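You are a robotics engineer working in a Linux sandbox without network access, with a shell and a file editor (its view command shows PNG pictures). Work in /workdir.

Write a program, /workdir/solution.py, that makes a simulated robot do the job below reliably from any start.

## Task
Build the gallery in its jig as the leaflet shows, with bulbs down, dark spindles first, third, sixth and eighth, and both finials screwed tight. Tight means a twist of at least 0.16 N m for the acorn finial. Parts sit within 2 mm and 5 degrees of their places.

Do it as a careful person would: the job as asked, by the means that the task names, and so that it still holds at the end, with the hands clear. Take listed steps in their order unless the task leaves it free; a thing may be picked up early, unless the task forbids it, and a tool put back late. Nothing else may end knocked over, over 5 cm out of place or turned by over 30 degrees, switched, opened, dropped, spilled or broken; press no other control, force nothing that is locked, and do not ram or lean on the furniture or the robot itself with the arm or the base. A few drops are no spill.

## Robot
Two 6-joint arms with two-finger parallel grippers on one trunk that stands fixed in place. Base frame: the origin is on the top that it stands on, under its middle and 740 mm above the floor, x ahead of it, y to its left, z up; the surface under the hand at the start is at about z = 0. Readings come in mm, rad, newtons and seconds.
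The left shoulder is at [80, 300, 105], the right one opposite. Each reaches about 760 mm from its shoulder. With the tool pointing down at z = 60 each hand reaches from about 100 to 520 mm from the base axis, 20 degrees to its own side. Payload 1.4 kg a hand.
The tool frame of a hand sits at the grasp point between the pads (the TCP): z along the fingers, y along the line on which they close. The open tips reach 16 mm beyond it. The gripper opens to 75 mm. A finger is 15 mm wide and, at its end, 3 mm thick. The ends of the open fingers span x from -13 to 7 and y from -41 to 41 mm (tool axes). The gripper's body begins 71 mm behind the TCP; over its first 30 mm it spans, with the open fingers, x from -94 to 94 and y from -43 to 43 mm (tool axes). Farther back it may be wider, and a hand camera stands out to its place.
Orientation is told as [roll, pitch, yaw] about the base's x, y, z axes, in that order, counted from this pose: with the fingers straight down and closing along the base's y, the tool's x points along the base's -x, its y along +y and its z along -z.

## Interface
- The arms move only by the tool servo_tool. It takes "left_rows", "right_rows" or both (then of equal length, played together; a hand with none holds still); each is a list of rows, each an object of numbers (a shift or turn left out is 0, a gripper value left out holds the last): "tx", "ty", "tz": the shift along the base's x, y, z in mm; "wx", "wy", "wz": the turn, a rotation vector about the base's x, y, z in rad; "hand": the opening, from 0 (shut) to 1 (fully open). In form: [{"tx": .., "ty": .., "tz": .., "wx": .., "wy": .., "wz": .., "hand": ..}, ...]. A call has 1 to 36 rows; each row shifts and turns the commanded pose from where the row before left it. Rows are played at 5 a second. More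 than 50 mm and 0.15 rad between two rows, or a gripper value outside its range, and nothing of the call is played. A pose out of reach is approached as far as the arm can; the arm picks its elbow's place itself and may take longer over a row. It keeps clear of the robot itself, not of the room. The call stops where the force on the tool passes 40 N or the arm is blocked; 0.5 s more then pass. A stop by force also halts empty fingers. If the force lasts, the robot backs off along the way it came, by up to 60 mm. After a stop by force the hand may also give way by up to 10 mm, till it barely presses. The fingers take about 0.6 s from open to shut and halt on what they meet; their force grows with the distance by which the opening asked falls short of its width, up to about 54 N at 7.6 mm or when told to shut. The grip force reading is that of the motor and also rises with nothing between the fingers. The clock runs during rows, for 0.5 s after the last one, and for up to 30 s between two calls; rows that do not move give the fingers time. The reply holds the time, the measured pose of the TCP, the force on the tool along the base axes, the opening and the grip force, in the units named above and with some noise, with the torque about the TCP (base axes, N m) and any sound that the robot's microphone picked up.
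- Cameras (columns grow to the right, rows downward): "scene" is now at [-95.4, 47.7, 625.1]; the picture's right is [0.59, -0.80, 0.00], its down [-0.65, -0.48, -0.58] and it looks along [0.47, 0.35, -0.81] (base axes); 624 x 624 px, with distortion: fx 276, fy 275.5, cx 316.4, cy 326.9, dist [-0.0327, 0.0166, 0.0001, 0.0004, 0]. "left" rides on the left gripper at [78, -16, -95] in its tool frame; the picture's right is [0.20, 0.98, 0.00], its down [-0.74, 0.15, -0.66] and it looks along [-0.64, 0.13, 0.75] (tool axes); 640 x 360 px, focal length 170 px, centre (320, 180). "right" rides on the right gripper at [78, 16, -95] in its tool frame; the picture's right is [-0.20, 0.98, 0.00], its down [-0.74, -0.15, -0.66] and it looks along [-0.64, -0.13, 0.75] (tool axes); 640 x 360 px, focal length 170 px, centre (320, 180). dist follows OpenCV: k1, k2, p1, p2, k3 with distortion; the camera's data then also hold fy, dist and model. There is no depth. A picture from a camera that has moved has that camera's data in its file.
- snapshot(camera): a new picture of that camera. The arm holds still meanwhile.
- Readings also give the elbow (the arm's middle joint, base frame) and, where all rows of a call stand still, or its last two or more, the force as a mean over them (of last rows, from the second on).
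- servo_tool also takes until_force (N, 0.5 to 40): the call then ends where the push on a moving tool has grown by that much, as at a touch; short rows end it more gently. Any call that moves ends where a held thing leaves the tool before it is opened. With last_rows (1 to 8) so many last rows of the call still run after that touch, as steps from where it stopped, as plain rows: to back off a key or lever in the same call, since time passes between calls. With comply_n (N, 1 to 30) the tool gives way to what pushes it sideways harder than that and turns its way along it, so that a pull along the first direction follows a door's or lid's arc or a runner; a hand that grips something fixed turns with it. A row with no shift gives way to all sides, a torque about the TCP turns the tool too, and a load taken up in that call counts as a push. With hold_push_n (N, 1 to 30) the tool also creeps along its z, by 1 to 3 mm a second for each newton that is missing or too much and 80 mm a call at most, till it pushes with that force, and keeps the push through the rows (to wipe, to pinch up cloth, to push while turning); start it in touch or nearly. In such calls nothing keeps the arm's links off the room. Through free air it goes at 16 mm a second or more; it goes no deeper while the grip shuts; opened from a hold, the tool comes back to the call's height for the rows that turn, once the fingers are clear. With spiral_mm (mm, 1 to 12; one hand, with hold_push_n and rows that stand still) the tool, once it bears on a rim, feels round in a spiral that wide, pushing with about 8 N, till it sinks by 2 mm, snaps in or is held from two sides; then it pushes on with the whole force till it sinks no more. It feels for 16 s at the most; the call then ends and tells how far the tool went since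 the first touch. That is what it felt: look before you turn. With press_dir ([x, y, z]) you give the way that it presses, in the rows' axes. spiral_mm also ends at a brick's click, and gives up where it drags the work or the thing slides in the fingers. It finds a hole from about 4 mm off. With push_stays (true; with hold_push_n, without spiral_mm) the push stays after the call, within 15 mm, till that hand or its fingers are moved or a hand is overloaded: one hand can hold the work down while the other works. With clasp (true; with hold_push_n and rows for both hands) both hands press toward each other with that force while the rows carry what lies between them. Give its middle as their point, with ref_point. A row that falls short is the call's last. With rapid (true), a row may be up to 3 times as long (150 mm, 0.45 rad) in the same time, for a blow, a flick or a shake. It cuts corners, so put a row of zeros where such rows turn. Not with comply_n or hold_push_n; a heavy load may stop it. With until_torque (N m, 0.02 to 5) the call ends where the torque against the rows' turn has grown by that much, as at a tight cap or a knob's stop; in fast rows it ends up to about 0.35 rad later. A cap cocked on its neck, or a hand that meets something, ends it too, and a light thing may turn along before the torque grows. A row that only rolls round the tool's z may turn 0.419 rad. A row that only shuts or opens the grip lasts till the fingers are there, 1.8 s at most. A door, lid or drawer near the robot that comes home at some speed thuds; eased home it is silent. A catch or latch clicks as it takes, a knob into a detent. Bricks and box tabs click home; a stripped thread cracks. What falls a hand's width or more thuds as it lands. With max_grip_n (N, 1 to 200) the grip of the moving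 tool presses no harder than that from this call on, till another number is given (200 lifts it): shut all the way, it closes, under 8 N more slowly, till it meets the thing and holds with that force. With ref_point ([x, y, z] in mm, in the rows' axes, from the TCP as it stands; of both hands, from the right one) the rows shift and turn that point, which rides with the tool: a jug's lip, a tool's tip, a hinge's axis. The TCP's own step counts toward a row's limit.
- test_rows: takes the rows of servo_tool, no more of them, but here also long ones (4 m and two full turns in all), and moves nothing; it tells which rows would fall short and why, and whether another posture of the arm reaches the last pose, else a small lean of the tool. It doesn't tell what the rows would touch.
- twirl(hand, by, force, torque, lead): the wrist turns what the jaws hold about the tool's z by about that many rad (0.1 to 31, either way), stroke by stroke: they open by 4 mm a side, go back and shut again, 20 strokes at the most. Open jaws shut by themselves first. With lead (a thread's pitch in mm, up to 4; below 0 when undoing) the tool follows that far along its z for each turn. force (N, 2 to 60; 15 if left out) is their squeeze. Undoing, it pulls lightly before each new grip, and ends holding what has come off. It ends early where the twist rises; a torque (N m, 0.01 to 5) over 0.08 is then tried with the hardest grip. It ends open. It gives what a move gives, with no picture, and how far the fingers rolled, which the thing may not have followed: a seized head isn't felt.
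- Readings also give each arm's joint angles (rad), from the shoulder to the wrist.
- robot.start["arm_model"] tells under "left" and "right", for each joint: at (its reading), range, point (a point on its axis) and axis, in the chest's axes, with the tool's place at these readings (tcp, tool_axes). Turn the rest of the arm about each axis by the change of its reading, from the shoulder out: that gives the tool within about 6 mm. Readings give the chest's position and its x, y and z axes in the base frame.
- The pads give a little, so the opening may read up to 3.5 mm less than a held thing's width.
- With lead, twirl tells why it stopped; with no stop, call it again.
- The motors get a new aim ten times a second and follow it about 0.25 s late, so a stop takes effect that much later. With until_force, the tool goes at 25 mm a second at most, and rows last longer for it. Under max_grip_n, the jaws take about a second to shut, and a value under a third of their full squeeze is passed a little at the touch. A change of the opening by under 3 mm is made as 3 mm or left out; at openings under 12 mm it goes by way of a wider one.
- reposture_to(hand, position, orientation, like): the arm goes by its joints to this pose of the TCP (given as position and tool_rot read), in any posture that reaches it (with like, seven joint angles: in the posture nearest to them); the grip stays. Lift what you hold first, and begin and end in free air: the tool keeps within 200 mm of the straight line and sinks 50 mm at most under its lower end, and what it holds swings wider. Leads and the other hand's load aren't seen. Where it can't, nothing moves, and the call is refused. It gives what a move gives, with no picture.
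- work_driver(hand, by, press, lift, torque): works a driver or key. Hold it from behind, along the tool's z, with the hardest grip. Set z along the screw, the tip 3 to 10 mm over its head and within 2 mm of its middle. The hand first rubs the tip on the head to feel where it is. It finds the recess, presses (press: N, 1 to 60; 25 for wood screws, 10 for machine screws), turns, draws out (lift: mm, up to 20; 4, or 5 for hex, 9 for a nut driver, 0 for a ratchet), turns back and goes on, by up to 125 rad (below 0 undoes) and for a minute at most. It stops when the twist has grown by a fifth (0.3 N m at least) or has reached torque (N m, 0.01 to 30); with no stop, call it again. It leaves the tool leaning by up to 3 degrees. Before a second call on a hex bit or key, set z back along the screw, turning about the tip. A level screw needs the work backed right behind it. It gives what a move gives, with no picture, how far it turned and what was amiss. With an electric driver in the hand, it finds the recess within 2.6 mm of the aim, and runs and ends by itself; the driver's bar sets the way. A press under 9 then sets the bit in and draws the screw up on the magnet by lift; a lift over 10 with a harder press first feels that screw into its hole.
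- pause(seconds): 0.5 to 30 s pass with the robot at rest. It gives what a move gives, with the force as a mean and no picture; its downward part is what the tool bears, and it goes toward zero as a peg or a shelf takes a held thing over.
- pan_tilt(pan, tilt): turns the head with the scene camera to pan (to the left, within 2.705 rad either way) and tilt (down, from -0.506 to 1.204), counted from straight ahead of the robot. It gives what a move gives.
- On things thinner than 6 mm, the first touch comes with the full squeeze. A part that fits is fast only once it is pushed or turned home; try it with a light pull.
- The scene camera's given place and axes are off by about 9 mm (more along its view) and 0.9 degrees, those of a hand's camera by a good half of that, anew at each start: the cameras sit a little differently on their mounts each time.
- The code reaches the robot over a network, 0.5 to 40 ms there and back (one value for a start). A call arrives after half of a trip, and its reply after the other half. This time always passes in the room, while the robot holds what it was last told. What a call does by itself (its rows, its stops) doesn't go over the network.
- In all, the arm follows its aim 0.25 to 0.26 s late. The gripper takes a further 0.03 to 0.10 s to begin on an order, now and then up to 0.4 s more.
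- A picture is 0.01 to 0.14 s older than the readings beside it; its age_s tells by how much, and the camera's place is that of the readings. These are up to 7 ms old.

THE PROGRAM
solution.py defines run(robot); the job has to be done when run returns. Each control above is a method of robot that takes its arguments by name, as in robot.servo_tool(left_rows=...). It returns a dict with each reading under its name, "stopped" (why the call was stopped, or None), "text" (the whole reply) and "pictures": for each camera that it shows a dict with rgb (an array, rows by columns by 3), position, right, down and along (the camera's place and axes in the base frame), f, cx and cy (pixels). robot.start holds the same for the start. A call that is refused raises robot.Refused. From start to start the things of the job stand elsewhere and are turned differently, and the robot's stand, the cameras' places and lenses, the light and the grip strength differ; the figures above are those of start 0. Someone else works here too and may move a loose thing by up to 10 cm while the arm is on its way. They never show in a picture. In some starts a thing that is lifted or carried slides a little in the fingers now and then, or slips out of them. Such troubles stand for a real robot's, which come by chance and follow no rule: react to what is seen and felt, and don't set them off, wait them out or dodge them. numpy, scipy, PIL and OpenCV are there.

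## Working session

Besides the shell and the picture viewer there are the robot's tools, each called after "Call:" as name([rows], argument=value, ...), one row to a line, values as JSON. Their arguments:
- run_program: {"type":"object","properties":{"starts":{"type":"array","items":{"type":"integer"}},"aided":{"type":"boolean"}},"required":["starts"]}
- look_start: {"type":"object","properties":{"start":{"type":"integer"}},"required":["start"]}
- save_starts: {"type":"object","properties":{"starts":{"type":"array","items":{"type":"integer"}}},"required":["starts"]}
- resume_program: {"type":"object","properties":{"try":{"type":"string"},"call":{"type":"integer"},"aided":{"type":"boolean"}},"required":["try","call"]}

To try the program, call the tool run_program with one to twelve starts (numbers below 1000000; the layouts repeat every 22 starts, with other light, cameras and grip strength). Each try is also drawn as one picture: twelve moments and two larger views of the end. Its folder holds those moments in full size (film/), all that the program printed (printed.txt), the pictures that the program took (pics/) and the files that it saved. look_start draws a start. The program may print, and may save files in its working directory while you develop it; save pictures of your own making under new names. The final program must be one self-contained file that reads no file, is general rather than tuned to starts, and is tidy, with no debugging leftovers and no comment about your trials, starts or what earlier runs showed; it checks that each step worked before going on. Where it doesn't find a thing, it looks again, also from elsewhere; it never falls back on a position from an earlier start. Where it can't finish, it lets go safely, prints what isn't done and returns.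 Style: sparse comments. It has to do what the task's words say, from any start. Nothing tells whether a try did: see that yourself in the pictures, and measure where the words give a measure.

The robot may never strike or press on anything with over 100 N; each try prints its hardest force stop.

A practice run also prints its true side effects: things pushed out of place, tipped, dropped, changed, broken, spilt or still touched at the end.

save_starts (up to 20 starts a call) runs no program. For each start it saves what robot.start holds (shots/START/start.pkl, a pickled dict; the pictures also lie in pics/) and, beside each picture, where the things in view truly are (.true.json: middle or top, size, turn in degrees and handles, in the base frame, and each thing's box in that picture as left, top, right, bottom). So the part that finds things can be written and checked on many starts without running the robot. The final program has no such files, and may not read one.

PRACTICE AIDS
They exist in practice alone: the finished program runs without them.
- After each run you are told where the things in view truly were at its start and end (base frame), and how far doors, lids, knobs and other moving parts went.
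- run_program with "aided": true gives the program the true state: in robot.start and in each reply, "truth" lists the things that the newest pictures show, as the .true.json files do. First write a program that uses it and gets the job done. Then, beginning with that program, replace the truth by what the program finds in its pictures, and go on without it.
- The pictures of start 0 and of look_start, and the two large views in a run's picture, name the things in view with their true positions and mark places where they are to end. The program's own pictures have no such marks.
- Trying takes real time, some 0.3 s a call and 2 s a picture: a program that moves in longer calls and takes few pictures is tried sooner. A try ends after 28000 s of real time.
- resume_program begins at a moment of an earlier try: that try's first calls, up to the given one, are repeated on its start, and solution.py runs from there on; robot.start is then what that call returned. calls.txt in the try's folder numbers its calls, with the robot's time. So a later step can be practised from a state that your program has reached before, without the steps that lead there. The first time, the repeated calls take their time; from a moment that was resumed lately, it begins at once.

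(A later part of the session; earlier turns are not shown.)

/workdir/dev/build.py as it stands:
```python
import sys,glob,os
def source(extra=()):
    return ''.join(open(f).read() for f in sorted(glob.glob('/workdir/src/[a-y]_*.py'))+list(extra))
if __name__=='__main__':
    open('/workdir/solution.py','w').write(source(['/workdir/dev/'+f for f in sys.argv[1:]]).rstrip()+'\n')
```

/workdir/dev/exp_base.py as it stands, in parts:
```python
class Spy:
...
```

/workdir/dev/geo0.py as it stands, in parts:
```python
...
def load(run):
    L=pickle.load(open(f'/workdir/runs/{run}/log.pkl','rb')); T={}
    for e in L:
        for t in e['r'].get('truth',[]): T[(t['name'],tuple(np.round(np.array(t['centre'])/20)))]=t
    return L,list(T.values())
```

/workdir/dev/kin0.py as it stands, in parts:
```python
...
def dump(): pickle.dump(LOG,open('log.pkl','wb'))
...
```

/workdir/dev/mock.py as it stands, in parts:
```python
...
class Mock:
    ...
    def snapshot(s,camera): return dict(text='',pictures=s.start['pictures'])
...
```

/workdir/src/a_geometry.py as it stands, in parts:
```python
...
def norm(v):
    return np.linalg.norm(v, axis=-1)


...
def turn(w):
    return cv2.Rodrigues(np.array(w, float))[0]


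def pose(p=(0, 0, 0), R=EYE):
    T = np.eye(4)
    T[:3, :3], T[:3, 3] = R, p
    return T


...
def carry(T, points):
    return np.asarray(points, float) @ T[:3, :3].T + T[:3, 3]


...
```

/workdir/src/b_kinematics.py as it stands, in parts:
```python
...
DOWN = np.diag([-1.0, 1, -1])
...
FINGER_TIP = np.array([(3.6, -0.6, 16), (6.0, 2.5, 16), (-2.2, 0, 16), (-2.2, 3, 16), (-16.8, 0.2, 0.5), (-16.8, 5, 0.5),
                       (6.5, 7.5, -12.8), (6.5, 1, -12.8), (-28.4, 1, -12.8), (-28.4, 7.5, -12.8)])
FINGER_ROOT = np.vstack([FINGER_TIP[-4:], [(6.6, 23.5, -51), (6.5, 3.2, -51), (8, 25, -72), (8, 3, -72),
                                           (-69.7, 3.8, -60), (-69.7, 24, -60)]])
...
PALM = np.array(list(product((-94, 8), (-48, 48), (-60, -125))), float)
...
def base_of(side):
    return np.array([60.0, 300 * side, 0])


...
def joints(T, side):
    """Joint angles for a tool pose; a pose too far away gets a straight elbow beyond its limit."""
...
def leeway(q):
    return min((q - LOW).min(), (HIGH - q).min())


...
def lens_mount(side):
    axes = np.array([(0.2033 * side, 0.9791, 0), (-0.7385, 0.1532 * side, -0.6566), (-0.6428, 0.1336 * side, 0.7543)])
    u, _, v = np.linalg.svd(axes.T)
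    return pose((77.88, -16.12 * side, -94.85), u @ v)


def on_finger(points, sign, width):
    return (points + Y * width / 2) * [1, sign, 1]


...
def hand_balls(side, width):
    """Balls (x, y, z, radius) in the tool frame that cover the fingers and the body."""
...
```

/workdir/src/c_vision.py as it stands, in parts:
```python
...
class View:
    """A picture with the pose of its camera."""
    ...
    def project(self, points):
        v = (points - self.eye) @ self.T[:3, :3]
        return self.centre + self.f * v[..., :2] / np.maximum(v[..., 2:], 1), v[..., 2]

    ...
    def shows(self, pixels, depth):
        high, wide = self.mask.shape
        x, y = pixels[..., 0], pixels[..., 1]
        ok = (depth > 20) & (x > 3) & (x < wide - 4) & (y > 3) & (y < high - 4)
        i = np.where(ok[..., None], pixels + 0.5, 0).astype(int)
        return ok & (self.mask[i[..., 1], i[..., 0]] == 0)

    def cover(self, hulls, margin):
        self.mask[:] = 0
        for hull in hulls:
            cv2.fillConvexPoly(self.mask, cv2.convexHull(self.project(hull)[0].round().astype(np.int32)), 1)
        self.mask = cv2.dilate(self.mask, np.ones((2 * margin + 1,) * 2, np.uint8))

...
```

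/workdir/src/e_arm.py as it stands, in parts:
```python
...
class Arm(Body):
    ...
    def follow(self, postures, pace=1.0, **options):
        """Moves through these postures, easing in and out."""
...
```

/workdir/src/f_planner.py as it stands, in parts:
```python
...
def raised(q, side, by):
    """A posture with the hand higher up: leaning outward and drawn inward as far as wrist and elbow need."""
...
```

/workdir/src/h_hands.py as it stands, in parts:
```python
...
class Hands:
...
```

View /tmp/m.png

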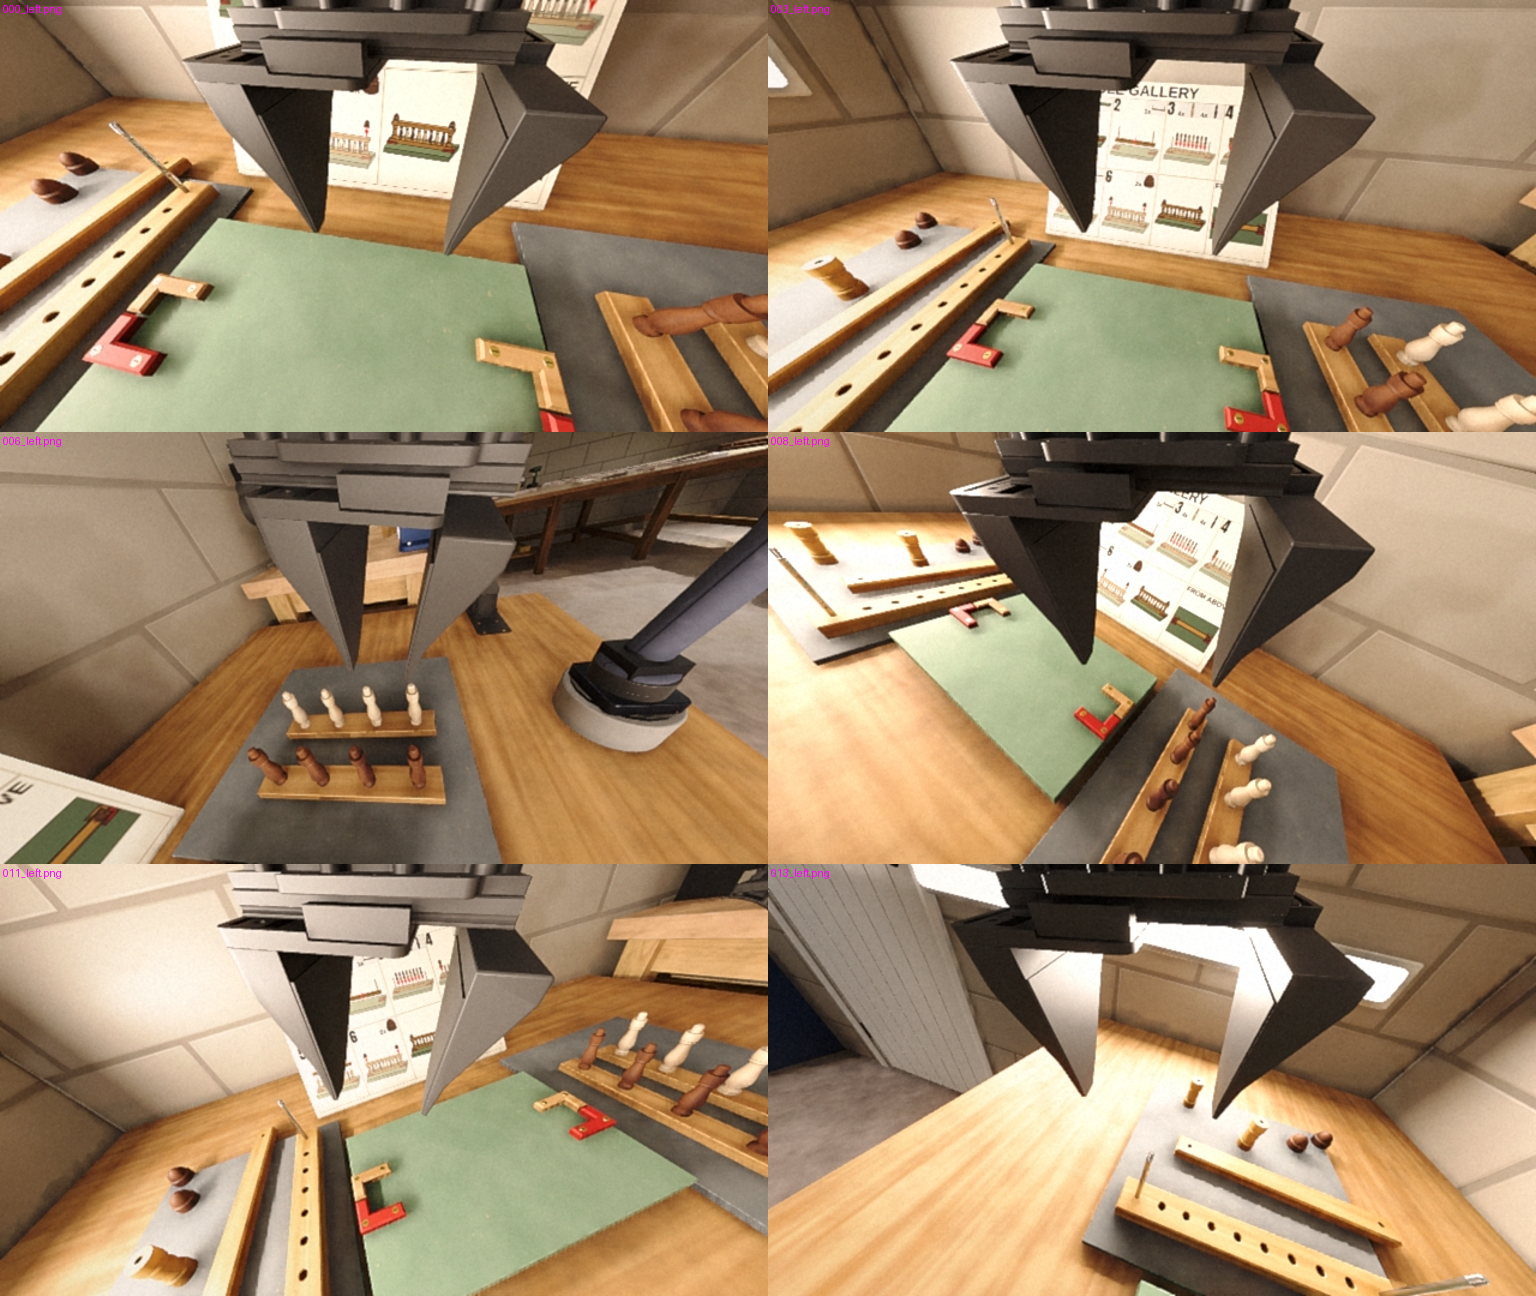

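View /tmp/m2.png

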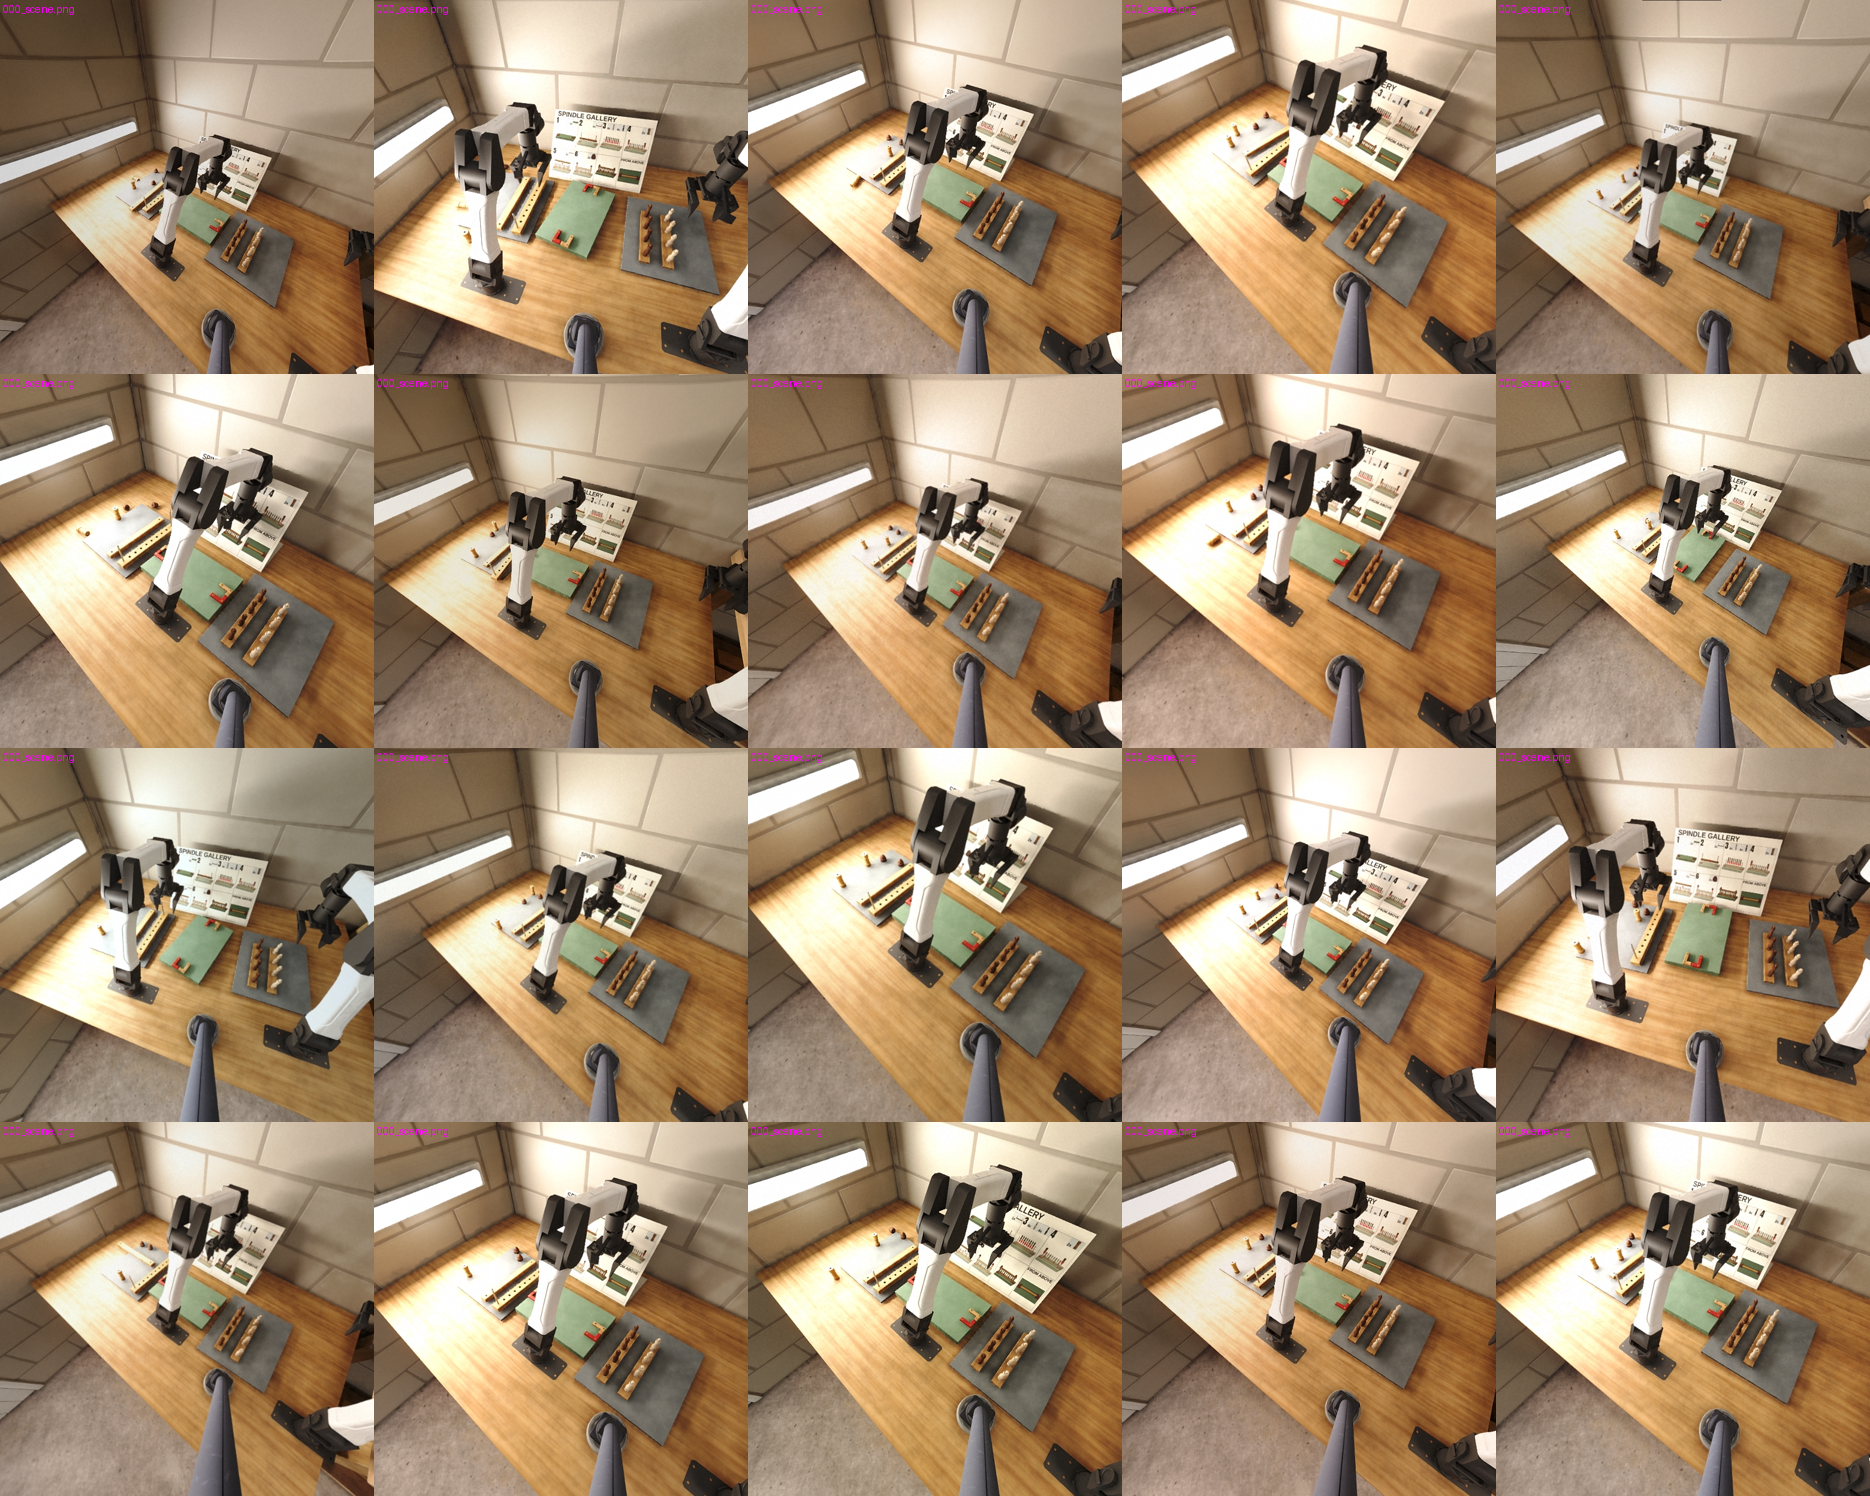

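```bash
cd /workdir && cat > dev/cover.py <<'EOF'
import sys; sys.path.insert(0,'/workdir/dev'); import build,pickle
exec(build.source(['/workdir/dev/devlib.py']))
def stance(side,az,r,z,tilt,roll=0.,sway=0.):
    return pose(base_of(side)+turn(Z*az)@X*r+Z*z,turn(Z*az)@turn(Y*-tilt)@turn(X*sway)@turn(Z*roll)@DOWN)
pic=pickle.load(open('/workdir/shots/0/start.pkl','rb'))['pictures']['left']
S=[(0,280,210,.35,0,0,75),(-.9,300,210,.35,-.7,0,30),(-.7,300,210,.35,1.2,-.3,75),(-.1,320,210,.4,-1.3,.3,50),(.6,300,210,.35,-1.2,0,50),(.6,360,200,.4,1.2,-.3,30),(1.1,360,200,.4,0,0,75),(1.6,330,210,.35,-1.1,.3,50)]
gx,gy=np.meshgrid(np.arange(750,-100,-5.),np.arange(950,-400,-5.),indexing='ij'); P=np.stack([gx,gy,gx*0+20],-1); ims=[]; tot=0
for az,r,z,tilt,roll,sway,w in S:
    T=stance(1,az,r,z,tilt,roll,sway); q=joints(T,1); v=View(pic); v.T=T@lens_mount(1)
    v.cover([carry(T,h) for h in [on_finger(part,sign,w) for part in (FINGER_TIP,FINGER_ROOT) for sign in(-1,1)]+[PALM]],3)
    fb,bb=hand_balls(1,w); print(q,'%.2f'%leeway(q),v.eye,'lowest',min((carry(T,b[:,:3])[:,2]-b[:,3]).min() for b in(fb,bb)))
    ok=v.shows(*v.project(P)); d=norm(P-v.eye); good=ok*np.clip(350/d,0,1)**2; tot=tot+good; ims.append(good)
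ims.append(tot/3)
out=[]
for m in ims:
    im=cv2.applyColorMap((np.clip(m,0,1)*255).astype(np.uint8),cv2.COLORMAP_JET)
    for r in(440,660): cv2.circle(im,((950-300)//5,(750-60)//5),r//5,(255,255,255))
    out.append(cv2.resize(im,None,fx=1.6,fy=1.6))
cv2.imwrite('/tmp/m.png',np.vstack([np.hstack(out[k:k+3]) for k in(0,3,6)]))
EOF
python dev/cover.py
```

```text
[-0.   -0.07  1.55  1.31  1.57 -0.  ] 0.22 [234.32 283.88 272.39] lowest 192.7544348095192
[ 1.   -0.03  1.53  1.3   1.61 -0.6 ] 0.24 [215.06 165.47 275.11] lowest 189.5177278728609
[ 0.38 -0.02  1.6   1.32  1.18  0.87] 0.22 [219.92 103.99 312.37] lowest 178.14792115541346
[ 0.42  0.    1.61  1.25  1.98 -0.98] 0.29 [305.81 315.08 298.55] lowest 182.80294676167546
[-0.44 -0.1   1.61  1.28  1.62 -1.05] 0.25 [209.54 483.18 284.27] lowest 185.4246682649247
[-0.87  0.15  1.48  1.21  1.18  0.93] 0.33 [337.   432.68 299.67] lowest 177.2694861216115
[-1.1   0.17  1.34  1.23  1.57  0.  ] 0.31 [188.37 516.68 257.03] lowest 182.7695434162499
[-1.32  0.1   1.47  1.31  1.96 -0.81] 0.22 [ 21.54 544.94 295.32] lowest 183.29654964710875
```

View /tmp/m.png

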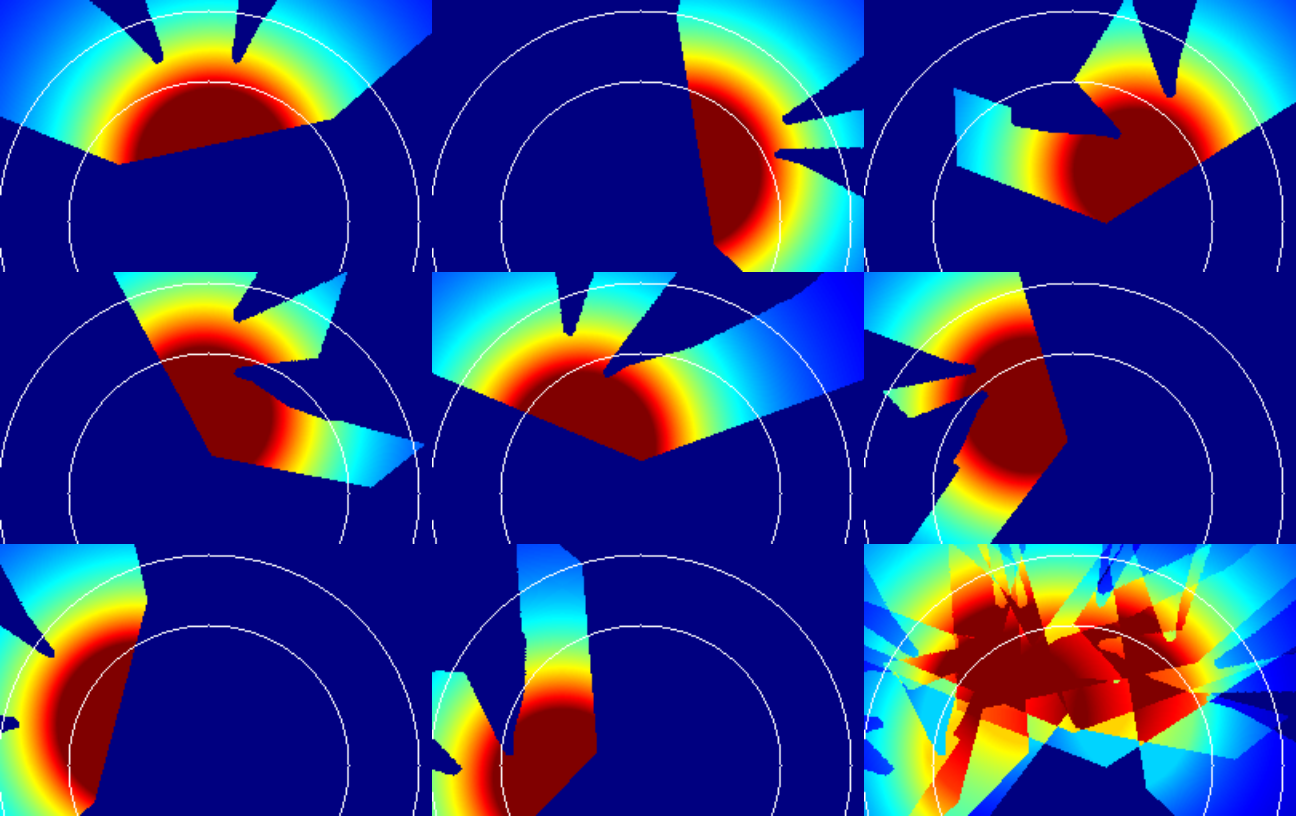

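```bash
cd /workdir && cat > dev/exp10.py <<'EOF'
def stance(side,az,r,z,tilt,roll=0.,sway=0.):
    return pose(base_of(side)+turn(Z*az*side)@X*r+Z*z,turn(Z*az*side)@turn(Y*-tilt)@turn(X*sway*side)@turn(Z*roll*side)@DOWN)
S=[(0,280,210,.35,0,0,75),(-.9,300,210,.35,-.7,0,30),(-.7,300,210,.35,1.2,-.3,75),(-.1,320,210,.4,-1.3,.3,50),(.6,300,210,.35,-1.2,0,50),(.7,380,200,.42,.4,0,30),(1.3,380,200,.42,.2,0,75),(1.7,330,210,.35,-1.1,.3,50)]
def run(robot):
    J=Hands(Spy(robot)); log=[]; truths=[robot.start['truth']]
    for a,views in zip(J.arms,(S,[S[0],S[2],S[1],S[4]])):
        a.follow([raised(a.q,a.side,40)])
        for *s,w in views:
            a.follow([joints(stance(a.side,*s),a.side)],width=w)
            r=J.robot.snapshot(camera=a.name); log.append(dict(name=a.name,sense=a.sense.copy(),width=a.width,picture=r['pictures'][a.name])); truths.append(r['truth'])
        if a.side>0:
            r=J.robot.snapshot(camera='scene'); scene=r['pictures']['scene']; truths.append(r['truth'])
    pickle.dump(dict(log=log,truths=truths,scene=scene),open('survey.pkl','wb')); print(J.robot.t)
EOF
python dev/build.py devlib.py exp_base.py exp10.py
```

```text
(no output)
```

Call:
run_program(starts=[44,45,46,47,48,49,50,51,52,53,54], aided=true)

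```text
start 44: the program ran to its end; ended at 37 s after 27 calls; force stops 0; side effects: none; picture: runs/022_start44/film.png
truly, at the start (base frame, mm): gallery jig middle [235.0, 330.0, 18.0], turned -90.0 degrees; gallery foot rail middle [235.0, 550.0, 62.0], turned 0.0 degrees; gallery top rail middle [301.0, 618.0, 17.0], turned -172.0 degrees; end post middle [130.0, 781.0, 39.0], turned 89.0 degrees; end post middle [185.0, 735.0, 39.0], turned -179.0 degrees; dark spindle middle [130.0, 80.0, 51.0], turned -89.0 degrees; dark spindle middle [185.0, 81.0, 51.0], turned -89.0 degrees; dark spindle middle [240.0, 82.0, 51.0], turned -89.0 degrees; dark spindle middle [295.0, 83.0, 51.0], turned -89.0 degrees; pale spindle middle [132.0, 5.0, 51.0], turned -89.0 degrees; pale spindle middle [187.0, 6.0, 51.0], turned -89.0 degrees; pale spindle middle [242.0, 7.0, 51.0], turned -89.0 degrees; pale spindle middle [297.0, 8.0, 51.0], turned -89.0 degrees; acorn finial middle [353.0, 769.0, 25.0], turned 81.0 degrees; acorn finial middle [428.0, 757.0, 14.0], turned 68.0 degrees; gallery leaflet middle [525.0, 330.0, 133.0], turned -90.0 degrees
truly, at the end (base frame, mm): gallery jig middle [235.0, 330.0, 18.0], turned -90.0 degrees; gallery foot rail middle [235.0, 550.0, 62.0], turned 0.0 degrees; gallery top rail middle [301.0, 618.0, 17.0], turned -172.0 degrees; end post middle [130.0, 781.0, 39.0], turned 89.0 degrees; end post middle [185.0, 735.0, 39.0], turned -179.0 degrees; dark spindle middle [130.0, 80.0, 51.0], turned -89.0 degrees; dark spindle middle [185.0, 81.0, 51.0], turned -89.0 degrees; dark spindle middle [240.0, 82.0, 51.0], turned -89.0 degrees; dark spindle middle [295.0, 83.0, 51.0], turned -89.0 degrees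; pale spindle middle [132.0, 5.0, 51.0], turned -89.0 degrees; pale spindle middle [187.0, 6.0, 51.0], turned -89.0 degrees; pale spindle middle [242.0, 7.0, 51.0], turned -89.0 degrees; pale spindle middle [297.0, 8.0, 51.0], turned -89.0 degrees; acorn finial middle [428.0, 757.0, 14.0], turned 68.0 degrees; left gallery parts board middle [235.0, 645.0, 5.0], turned -90.0 degrees
36.8

start 45: the program ran to its end; ended at 37 s after 27 calls; force stops 0; side effects: none; picture: runs/022_start45/film.png
truly, at the start (base frame, mm): gallery jig middle [335.0, 330.0, 18.0], turned -90.0 degrees; gallery foot rail middle [335.0, 550.0, 62.0], turned 0.0 degrees; gallery top rail middle [294.0, 627.0, 17.0], turned 4.0 degrees; end post middle [279.0, 749.0, 39.0], turned -148.0 degrees; end post middle [346.0, 820.0, 11.0], turned 1.0 degrees; dark spindle middle [235.0, 90.0, 51.0], turned -90.0 degrees; dark spindle middle [290.0, 90.0, 51.0], turned -90.0 degrees; dark spindle middle [345.0, 90.0, 51.0], turned -90.0 degrees; dark spindle middle [400.0, 90.0, 51.0], turned -90.0 degrees; pale spindle middle [235.0, 15.0, 51.0], turned -90.0 degrees; pale spindle middle [290.0, 15.0, 51.0], turned -90.0 degrees; pale spindle middle [345.0, 15.0, 51.0], turned -90.0 degrees; pale spindle middle [400.0, 15.0, 51.0], turned -90.0 degrees; acorn finial middle [381.0, 683.0, 25.0], turned 93.0 degrees; acorn finial middle [483.0, 766.0, 25.0], turned 1.0 degrees; gallery leaflet middle [625.0, 330.0, 133.0], turned -90.0 degrees
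truly, at the end (base frame, mm): gallery jig middle [335.0, 330.0, 18.0], turned -90.0 degrees; gallery foot rail middle [335.0, 550.0, 62.0], turned 0.0 degrees; gallery top rail middle [294.0, 627.0, 17.0], turned 4.0 degrees; dark spindle middle [235.0, 90.0, 51.0], turned -90.0 degrees; dark spindle middle [290.0, 90.0, 51.0], turned -90.0 degrees; dark spindle middle [345.0, 90.0, 51.0], turned -90.0 degrees; dark spindle middle [400.0, 90.0, 51.0], turned -90.0 degrees; pale spindle middle [235.0, 15.0, 51.0], turned -90.0 degrees; pale spindle middle [290.0, 15.0, 51.0], turned -90.0 degrees; pale spindle middle [345.0, 15.0, 51.0], turned -90.0 degrees; pale spindle middle [400.0, 15.0, 51.0], turned -90.0 degrees; acorn finial middle [381.0, 683.0, 25.0], turned 93.0 degrees; acorn finial middle [483.0, 766.0, 25.0], turned 1.0 degrees; vice jaw middle [133.0, -530.0, 210.0], slid to -0.0 (shut 0.0, open 80.0); left gallery parts board middle [335.0, 645.0, 5.0], turned -90.0 degrees
truly, parts that move: vice jaw slides from 0 (shut) to 80 (open) mm: -0 at the start, -0 to -0 on the way, -0 at the end
37.1

start 46: the program ran to its end; ended at 37 s after 27 calls; force stops 0; side effects: none; picture: runs/022_start46/film.png
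truly, at the start (base frame, mm): gallery jig middle [389.0, 101.0, 18.0], turned 169.0 degrees; gallery foot rail middle [385.0, 300.0, 62.0], turned 0.0 degrees; gallery top rail middle [385.0, 375.0, 17.0], turned 0.0 degrees; end post middle [176.0, 456.0, 30.0], turned -148.0 degrees; end post middle [310.0, 575.0, 11.0], turned -171.0 degrees; dark spindle middle [276.0, -150.0, 51.0], turned -90.0 degrees; dark spindle middle [331.0, -150.0, 51.0], turned -90.0 degrees; dark spindle middle [386.0, -151.0, 51.0], turned -90.0 degrees; dark spindle middle [441.0, -151.0, 51.0], turned -90.0 degrees; pale spindle middle [275.0, -225.0, 51.0], turned -90.0 degrees; pale spindle middle [330.0, -225.0, 51.0], turned -90.0 degrees; pale spindle middle [385.0, -226.0, 51.0], turned -90.0 degrees; pale spindle middle [440.0, -226.0, 51.0], turned -90.0 degrees; acorn finial middle [584.0, 519.0, 12.0], turned -111.0 degrees; right gallery parts board middle [375.0, -226.0, 11.0], turned -90.0 degrees; left gallery parts board middle [385.0, 395.0, 5.0], turned -90.0 degrees
truly, at the end (base frame, mm): gallery jig middle [389.0, 101.0, 18.0], turned 169.0 degrees; gallery foot rail middle [385.0, 300.0, 62.0], turned 0.0 degrees; gallery top rail middle [385.0, 375.0, 17.0], turned 0.0 degrees; end post middle [176.0, 456.0, 30.0], turned -148.0 degrees; end post middle [310.0, 575.0, 11.0], turned -171.0 degrees; dark spindle middle [276.0, -150.0, 51.0], turned -90.0 degrees; dark spindle middle [331.0, -150.0, 51.0], turned -90.0 degrees; dark spindle middle [386.0, -151.0, 51.0], turned -90.0 degrees; dark spindle middle [441.0, -151.0, 51.0], turned -90.0 degrees; pale spindle middle [275.0, -225.0, 51.0], turned -90.0 degrees; pale spindle middle [330.0, -225.0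, 51.0], turned -90.0 degrees; pale spindle middle [385.0, -226.0, 51.0], turned -90.0 degrees; pale spindle middle [440.0, -226.0, 51.0], turned -90.0 degrees; acorn finial middle [584.0, 519.0, 12.0], turned -111.0 degrees; acorn finial middle [540.0, 430.0, 25.0], turned -11.0 degrees; right gallery parts board middle [375.0, -226.0, 11.0], turned -90.0 degrees
36.7

start 47: the program ran to its end; ended at 37 s after 27 calls; force stops 0; side effects: none; picture: runs/022_start47/film.png
truly, at the start (base frame, mm): gallery jig middle [235.0, 330.0, 18.0], turned -90.0 degrees; gallery foot rail middle [235.0, 550.0, 62.0], turned 0.0 degrees; gallery top rail middle [235.0, 625.0, 17.0], turned 0.0 degrees; end post middle [106.0, 746.0, 39.0], turned -26.0 degrees; end post middle [205.0, 762.0, 39.0], turned -96.0 degrees; dark spindle middle [148.0, 89.0, 51.0], turned -90.0 degrees; dark spindle middle [203.0, 88.0, 51.0], turned -90.0 degrees; dark spindle middle [258.0, 88.0, 51.0], turned -90.0 degrees; dark spindle middle [313.0, 88.0, 51.0], turned -90.0 degrees; pale spindle middle [147.0, 14.0, 51.0], turned -90.0 degrees; pale spindle middle [202.0, 13.0, 51.0], turned -90.0 degrees; pale spindle middle [257.0, 13.0, 51.0], turned -90.0 degrees; pale spindle middle [312.0, 13.0, 51.0], turned -90.0 degrees; acorn finial middle [349.0, 750.0, 25.0], turned -46.0 degrees; acorn finial middle [388.0, 677.0, 25.0], turned 133.0 degrees; gallery leaflet middle [525.0, 330.0, 133.0], turned -90.0 degrees
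truly, at the end (base frame, mm): gallery jig middle [235.0, 330.0, 18.0], turned -90.0 degrees; gallery foot rail middle [235.0, 550.0, 62.0], turned 0.0 degrees; gallery top rail middle [235.0, 625.0, 17.0], turned 0.0 degrees; end post middle [106.0, 746.0, 39.0], turned -26.0 degrees; dark spindle middle [148.0, 89.0, 51.0], turned -90.0 degrees; dark spindle middle [203.0, 88.0, 51.0], turned -90.0 degrees; dark spindle middle [258.0, 88.0, 51.0], turned -90.0 degrees; dark spindle middle [313.0, 88.0, 51.0], turned -90.0 degrees; pale spindle middle [147.0, 14.0, 51.0], turned -90.0 degrees; pale spindle middle [202.0, 13.0, 51.0], turned -90.0 degrees; pale spindle middle [257.0, 13.0, 51.0], turned -90.0 degrees; pale spindle middle [312.0, 13.0, 51.0], turned -90.0 degrees; acorn finial middle [349.0, 750.0, 25.0], turned -46.0 degrees; acorn finial middle [388.0, 677.0, 25.0], turned 133.0 degrees; left gallery parts board middle [235.0, 645.0, 5.0], turned -90.0 degrees
36.8

start 48: the program ran to its end; ended at 37 s after 27 calls; force stops 0; side effects: none; picture: runs/022_start48/film.png
truly, at the start (base frame, mm): gallery jig middle [335.0, 330.0, 18.0], turned -90.0 degrees; gallery foot rail middle [335.0, 550.0, 62.0], turned 0.0 degrees; gallery top rail middle [335.0, 625.0, 17.0], turned 0.0 degrees; end post middle [138.0, 676.0, 11.0], turned 110.0 degrees; end post middle [361.0, 670.0, 39.0], turned 121.0 degrees; dark spindle middle [235.0, 90.0, 51.0], turned -90.0 degrees; dark spindle middle [290.0, 90.0, 51.0], turned -90.0 degrees; dark spindle middle [345.0, 90.0, 51.0], turned -90.0 degrees; dark spindle middle [400.0, 90.0, 51.0], turned -90.0 degrees; pale spindle middle [235.0, 15.0, 51.0], turned -90.0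 degrees; pale spindle middle [290.0, 15.0, 51.0], turned -90.0 degrees; pale spindle middle [345.0, 15.0, 51.0], turned -90.0 degrees; pale spindle middle [400.0, 15.0, 51.0], turned -90.0 degrees; acorn finial middle [455.0, 774.0, 25.0], turned 43.0 degrees; acorn finial middle [464.0, 688.0, 25.0], turned -152.0 degrees; gallery leaflet middle [627.0, 344.0, 133.0], turned -90.0 degrees
truly, at the end (base frame, mm): gallery jig middle [335.0, 330.0, 18.0], turned -90.0 degrees; gallery foot rail middle [335.0, 550.0, 62.0], turned 0.0 degrees; gallery top rail middle [335.0, 625.0, 17.0], turned 0.0 degrees; end post middle [138.0, 676.0, 11.0], turned 110.0 degrees; end post middle [361.0, 670.0, 39.0], turned 121.0 degrees; dark spindle middle [235.0, 90.0, 51.0], turned -90.0 degrees; dark spindle middle [290.0, 90.0, 51.0], turned -90.0 degrees; dark spindle middle [345.0, 90.0, 51.0], turned -90.0 degrees; dark spindle middle [400.0, 90.0, 51.0], turned -90.0 degrees; pale spindle middle [235.0, 15.0, 51.0], turned -90.0 degrees; pale spindle middle [290.0, 15.0, 51.0], turned -90.0 degrees; pale spindle middle [345.0, 15.0, 51.0], turned -90.0 degrees; pale spindle middle [400.0, 15.0, 51.0], turned -90.0 degrees; acorn finial middle [455.0, 774.0, 25.0], turned 43.0 degrees; acorn finial middle [464.0, 688.0, 25.0], turned -152.0 degrees; vice jaw middle [133.0, -530.0, 210.0], slid to -0.0 (shut 0.0, open 80.0)
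truly, parts that move: vice jaw slides from 0 (shut) to 80 (open) mm: -0 at the start, -0 to -0 on the way, -0 at the end
37.1

start 49: the program ran to its end; ended at 37 s after 27 calls; force stops 0; side effects: none; picture: runs/022_start49/film.png
truly, at the start (base frame, mm): gallery jig middle [235.0, 330.0, 18.0], turned -90.0 degrees; gallery foot rail middle [235.0, 550.0, 62.0], turned 0.0 degrees; gallery top rail middle [294.0, 628.0, 17.0], turned 172.0 degrees; end post middle [150.0, 739.0, 39.0], turned -36.0 degrees; end post middle [213.0, 781.0, 39.0], turned 15.0 degrees; dark spindle middle [127.0, 81.0, 51.0], turned -89.0 degrees; dark spindle middle [182.0, 82.0, 51.0], turned -89.0 degrees; dark spindle middle [237.0, 83.0, 51.0], turned -89.0 degrees; dark spindle middle [292.0, 84.0, 51.0], turned -89.0 degrees; pale spindle middle [128.0, 6.0, 51.0], turned -89.0 degrees; pale spindle middle [183.0, 7.0, 51.0], turned -89.0 degrees; pale spindle middle [238.0, 8.0, 51.0], turned -89.0 degrees; pale spindle middle [293.0, 9.0, 51.0], turned -89.0 degrees; acorn finial middle [300.0, 747.0, 25.0], turned 164.0 degrees; acorn finial middle [389.0, 771.0, 25.0], turned 78.0 degrees; gallery leaflet middle [532.0, 303.0, 133.0], turned -90.0 degrees
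truly, at the end (base frame, mm): gallery jig middle [235.0, 330.0, 18.0], turned -90.0 degrees; gallery foot rail middle [235.0, 550.0, 62.0], turned 0.0 degrees; gallery top rail middle [294.0, 628.0, 17.0], turned 172.0 degrees; end post middle [150.0, 739.0, 39.0], turned -36.0 degrees; dark spindle middle [127.0, 81.0, 51.0], turned -89.0 degrees; dark spindle middle [182.0, 82.0, 51.0], turned -89.0 degrees; dark spindle middle [237.0, 83.0, 51.0], turned -89.0 degrees; dark spindle middle [292.0, 84.0, 51.0], turned -89.0 degrees; pale spindle middle [128.0, 6.0, 51.0], turned -89.0 degrees; pale spindle middle [183.0, 7.0, 51.0], turned -89.0 degrees; pale spindle middle [238.0, 8.0, 51.0], turned -89.0 degrees; pale spindle middle [293.0, 9.0, 51.0], turned -89.0 degrees; acorn finial middle [389.0, 771.0, 25.0], turned 78.0 degrees; left gallery parts board middle [235.0, 645.0, 5.0], turned -90.0 degrees
37.0

start 50: the program ran to its end; ended at 36 s after 27 calls; force stops 0; side effects: none; picture: runs/022_start50/film.png
truly, at the start (base frame, mm): gallery jig middle [335.0, 330.0, 18.0], turned -90.0 degrees; gallery foot rail middle [335.0, 550.0, 62.0], turned 0.0 degrees; gallery top rail middle [335.0, 625.0, 17.0], turned 0.0 degrees; end post middle [218.0, 734.0, 39.0], turned -52.0 degrees; end post middle [374.0, 722.0, 39.0], turned 29.0 degrees; dark spindle middle [235.0, 90.0, 51.0], turned -90.0 degrees; dark spindle middle [290.0, 90.0, 51.0], turned -90.0 degrees; dark spindle middle [345.0, 90.0, 51.0], turned -90.0 degrees; dark spindle middle [400.0, 90.0, 51.0], turned -90.0 degrees; pale spindle middle [235.0, 15.0, 51.0], turned -90.0 degrees; pale spindle middle [290.0, 15.0, 51.0], turned -90.0 degrees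; pale spindle middle [345.0, 15.0, 51.0], turned -90.0 degrees; pale spindle middle [400.0, 15.0, 51.0], turned -90.0 degrees; acorn finial middle [528.0, 743.0, 14.0], turned -70.0 degrees; acorn finial middle [450.0, 705.0, 25.0], turned -180.0 degrees; gallery leaflet middle [627.0, 411.0, 133.0], turned -89.0 degrees
truly, at the end (base frame, mm): gallery jig middle [335.0, 330.0, 18.0], turned -90.0 degrees; gallery foot rail middle [335.0, 550.0, 62.0], turned 0.0 degrees; gallery top rail middle [335.0, 625.0, 17.0], turned 0.0 degrees; dark spindle middle [235.0, 90.0, 51.0], turned -90.0 degrees; dark spindle middle [290.0, 90.0, 51.0], turned -90.0 degrees; dark spindle middle [345.0, 90.0, 51.0], turned -90.0 degrees; dark spindle middle [400.0, 90.0, 51.0], turned -90.0 degrees; pale spindle middle [235.0, 15.0, 51.0], turned -90.0 degrees; pale spindle middle [290.0, 15.0, 51.0], turned -90.0 degrees; pale spindle middle [345.0, 15.0, 51.0], turned -90.0 degrees; pale spindle middle [400.0, 15.0, 51.0], turned -90.0 degrees; acorn finial middle [528.0, 743.0, 14.0], turned -70.0 degrees; acorn finial middle [450.0, 705.0, 25.0], turned -180.0 degrees; vice jaw middle [133.0, -530.0, 210.0], slid to -0.0 (shut 0.0, open 80.0); left gallery parts board middle [335.0, 645.0, 5.0], turned -90.0 degrees
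truly, parts that move: vice jaw slides from 0 (shut) to 80 (open) mm: -0 at the start, -0 to -0 on the way, -0 at the end
36.4

start 51: the program ran to its end; ended at 37 s after 27 calls; force stops 0; side effects: none; picture: runs/022_start51/film.png
truly, at the start (base frame, mm): gallery jig middle [235.0, 330.0, 18.0], turned -90.0 degrees; gallery foot rail middle [235.0, 550.0, 62.0], turned 0.0 degrees; gallery top rail middle [235.0, 625.0, 17.0], turned 0.0 degrees; end post middle [102.0, 831.0, 11.0], turned -171.0 degrees; end post middle [254.0, 781.0, 39.0], turned -116.0 degrees; dark spindle middle [135.0, 90.0, 51.0], turned -90.0 degrees; dark spindle middle [190.0, 90.0, 51.0], turned -90.0 degrees; dark spindle middle [245.0, 90.0, 51.0], turned -90.0 degrees; dark spindle middle [300.0, 90.0, 51.0], turned -90.0 degrees; pale spindle middle [135.0, 15.0, 51.0], turned -90.0 degrees; pale spindle middle [190.0, 15.0, 51.0], turned -90.0 degrees; pale spindle middle [245.0, 15.0, 51.0], turned -90.0 degrees; pale spindle middle [300.0, 15.0, 51.0], turned -90.0 degrees; acorn finial middle [327.0, 821.0, 13.0], turned 134.0 degrees; acorn finial middle [431.0, 727.0, 12.0], turned -95.0 degrees; gallery leaflet middle [515.0, 356.0, 133.0], turned -90.0 degrees
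truly, at the end (base frame, mm): gallery jig middle [235.0, 330.0, 18.0], turned -90.0 degrees; gallery foot rail middle [235.0, 550.0, 62.0], turned 0.0 degrees; gallery top rail middle [235.0, 625.0, 17.0], turned 0.0 degrees; end post middle [102.0, 831.0, 11.0], turned -171.0 degrees; dark spindle middle [135.0, 90.0, 51.0], turned -90.0 degrees; dark spindle middle [190.0, 90.0, 51.0], turned -90.0 degrees; dark spindle middle [245.0, 90.0, 51.0], turned -90.0 degrees; dark spindle middle [300.0, 90.0, 51.0], turned -90.0 degrees; pale spindle middle [135.0, 15.0, 51.0], turned -90.0 degrees; pale spindle middle [190.0, 15.0, 51.0], turned -90.0 degrees; pale spindle middle [245.0, 15.0, 51.0], turned -90.0 degrees; pale spindle middle [300.0, 15.0, 51.0], turned -90.0 degrees; acorn finial middle [431.0, 727.0, 12.0], turned -95.0 degrees; left gallery parts board middle [235.0, 645.0, 5.0], turned -90.0 degrees
36.8

start 52: the program ran to its end; ended at 37 s after 27 calls; force stops 0; side effects: none; picture: runs/022_start52/film.png
truly, at the start (base frame, mm): gallery jig middle [335.0, 330.0, 18.0], turned -90.0 degrees; gallery foot rail middle [295.0, 546.0, 62.0], turned -172.0 degrees; gallery top rail middle [335.0, 625.0, 17.0], turned 0.0 degrees; end post middle [219.0, 722.0, 39.0], turned -121.0 degrees; end post middle [439.0, 786.0, 39.0], turned 58.0 degrees; dark spindle middle [235.0, 90.0, 51.0], turned -90.0 degrees; dark spindle middle [290.0, 90.0, 51.0], turned -90.0 degrees; dark spindle middle [345.0, 90.0, 51.0], turned -90.0 degrees; dark spindle middle [400.0, 90.0, 51.0], turned -90.0 degrees; pale spindle middle [235.0, 15.0, 51.0], turned -90.0 degrees; pale spindle middle [290.0, 15.0, 51.0], turned -90.0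 degrees; pale spindle middle [345.0, 15.0, 51.0], turned -90.0 degrees; pale spindle middle [400.0, 15.0, 51.0], turned -90.0 degrees; acorn finial middle [386.0, 768.0, 25.0], turned 4.0 degrees; acorn finial middle [488.0, 745.0, 25.0], turned -140.0 degrees; gallery leaflet middle [631.0, 286.0, 133.0], turned -90.0 degrees
truly, at the end (base frame, mm): gallery jig middle [335.0, 330.0, 18.0], turned -90.0 degrees; gallery foot rail middle [295.0, 546.0, 62.0], turned -172.0 degrees; gallery top rail middle [335.0, 625.0, 17.0], turned 0.0 degrees; end post middle [439.0, 786.0, 39.0], turned 58.0 degrees; dark spindle middle [235.0, 90.0, 51.0], turned -90.0 degrees; dark spindle middle [290.0, 90.0, 51.0], turned -90.0 degrees; dark spindle middle [345.0, 90.0, 51.0], turned -90.0 degrees; dark spindle middle [400.0, 90.0, 51.0], turned -90.0 degrees; pale spindle middle [235.0, 15.0, 51.0], turned -90.0 degrees; pale spindle middle [290.0, 15.0, 51.0], turned -90.0 degrees; pale spindle middle [345.0, 15.0, 51.0], turned -90.0 degrees; pale spindle middle [400.0, 15.0, 51.0], turned -90.0 degrees; acorn finial middle [488.0, 745.0, 25.0], turned -140.0 degrees; vice jaw middle [133.0, -530.0, 210.0], slid to -0.0 (shut 0.0, open 80.0); left gallery parts board middle [335.0, 645.0, 5.0], turned -90.0 degrees
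truly, parts that move: vice jaw slides from 0 (shut) to 80 (open) mm: -0 at the start, -0 to -0 on the way, -0 at the end
36.9

start 53: the program ran to its end; ended at 37 s after 27 calls; force stops 0; side effects: none; picture: runs/022_start53/film.png
truly, at the start (base frame, mm): gallery jig middle [235.0, 330.0, 18.0], turned -90.0 degrees; gallery foot rail middle [235.0, 550.0, 62.0], turned 0.0 degrees; gallery top rail middle [235.0, 625.0, 17.0], turned 0.0 degrees; end post middle [149.0, 764.0, 39.0], turned -47.0 degrees; end post middle [247.0, 680.0, 39.0], turned 5.0 degrees; dark spindle middle [135.0, 90.0, 51.0], turned -90.0 degrees; dark spindle middle [190.0, 90.0, 51.0], turned -90.0 degrees; dark spindle middle [245.0, 90.0, 51.0], turned -90.0 degrees; dark spindle middle [300.0, 90.0, 51.0], turned -90.0 degrees; pale spindle middle [135.0, 15.0, 51.0], turned -90.0 degrees; pale spindle middle [190.0, 15.0, 51.0], turned -90.0 degrees; pale spindle middle [245.0, 15.0, 51.0], turned -90.0 degrees; pale spindle middle [300.0, 15.0, 51.0], turned -90.0 degrees; acorn finial middle [349.0, 779.0, 25.0], turned 135.0 degrees; acorn finial middle [350.0, 705.0, 25.0], turned -180.0 degrees; gallery leaflet middle [525.0, 343.0, 133.0], turned -92.0 degrees
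truly, at the end (base frame, mm): gallery jig middle [235.0, 330.0, 18.0], turned -90.0 degrees; gallery foot rail middle [235.0, 550.0, 62.0], turned 0.0 degrees; gallery top rail middle [235.0, 625.0, 17.0], turned 0.0 degrees; end post middle [149.0, 764.0, 39.0], turned -47.0 degrees; dark spindle middle [135.0, 90.0, 51.0], turned -90.0 degrees; dark spindle middle [190.0, 90.0, 51.0], turned -90.0 degrees; dark spindle middle [245.0, 90.0, 51.0], turned -90.0 degrees; dark spindle middle [300.0, 90.0, 51.0], turned -90.0 degrees; pale spindle middle [135.0, 15.0, 51.0], turned -90.0 degrees; pale spindle middle [190.0, 15.0, 51.0], turned -90.0 degrees; pale spindle middle [245.0, 15.0, 51.0], turned -90.0 degrees; pale spindle middle [300.0, 15.0, 51.0], turned -90.0 degrees; left gallery parts board middle [235.0, 645.0, 5.0], turned -90.0 degrees
37.1

start 54: the program ran to its end; ended at 37 s after 27 calls; force stops 0; side effects: none; picture: runs/022_start54/film.png
truly, at the start (base frame, mm): gallery jig middle [335.0, 330.0, 18.0], turned -90.0 degrees; gallery foot rail middle [335.0, 550.0, 62.0], turned 0.0 degrees; gallery top rail middle [335.0, 625.0, 17.0], turned 0.0 degrees; end post middle [129.0, 681.0, 11.0], turned 91.0 degrees; end post middle [292.0, 755.0, 39.0], turned -150.0 degrees; dark spindle middle [235.0, 90.0, 51.0], turned -90.0 degrees; dark spindle middle [290.0, 90.0, 51.0], turned -90.0 degrees; dark spindle middle [345.0, 90.0, 51.0], turned -90.0 degrees; dark spindle middle [400.0, 90.0, 51.0], turned -90.0 degrees; pale spindle middle [235.0, 15.0, 51.0], turned -90.0 degrees; pale spindle middle [290.0, 15.0, 51.0], turned -90.0 degrees; pale spindle middle [345.0, 15.0, 51.0], turned -90.0 degrees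; pale spindle middle [400.0, 15.0, 51.0], turned -90.0 degrees; acorn finial middle [417.0, 730.0, 25.0], turned -121.0 degrees; acorn finial middle [488.0, 749.0, 25.0], turned -172.0 degrees; gallery leaflet middle [619.0, 334.0, 133.0], turned -91.0 degrees
truly, at the end (base frame, mm): gallery jig middle [335.0, 330.0, 18.0], turned -90.0 degrees; gallery foot rail middle [335.0, 550.0, 62.0], turned 0.0 degrees; gallery top rail middle [335.0, 625.0, 17.0], turned 0.0 degrees; end post middle [129.0, 681.0, 11.0], turned 91.0 degrees; dark spindle middle [235.0, 90.0, 51.0], turned -90.0 degrees; dark spindle middle [290.0, 90.0, 51.0], turned -90.0 degrees; dark spindle middle [345.0, 90.0, 51.0], turned -90.0 degrees; dark spindle middle [400.0, 90.0, 51.0], turned -90.0 degrees; pale spindle middle [235.0, 15.0, 51.0], turned -90.0 degrees; pale spindle middle [290.0, 15.0, 51.0], turned -90.0 degrees; pale spindle middle [345.0, 15.0, 51.0], turned -90.0 degrees; pale spindle middle [400.0, 15.0, 51.0], turned -90.0 degrees; acorn finial middle [417.0, 730.0, 25.0], turned -121.0 degrees; acorn finial middle [488.0, 749.0, 25.0], turned -172.0 degrees; vice jaw middle [133.0, -530.0, 210.0], slid to -0.0 (shut 0.0, open 80.0); left gallery parts board middle [335.0, 645.0, 5.0], turned -90.0 degrees
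truly, parts that move: vice jaw slides from 0 (shut) to 80 (open) mm: -0 at the start, -0 to -0 on the way, -0 at the end
36.8
```

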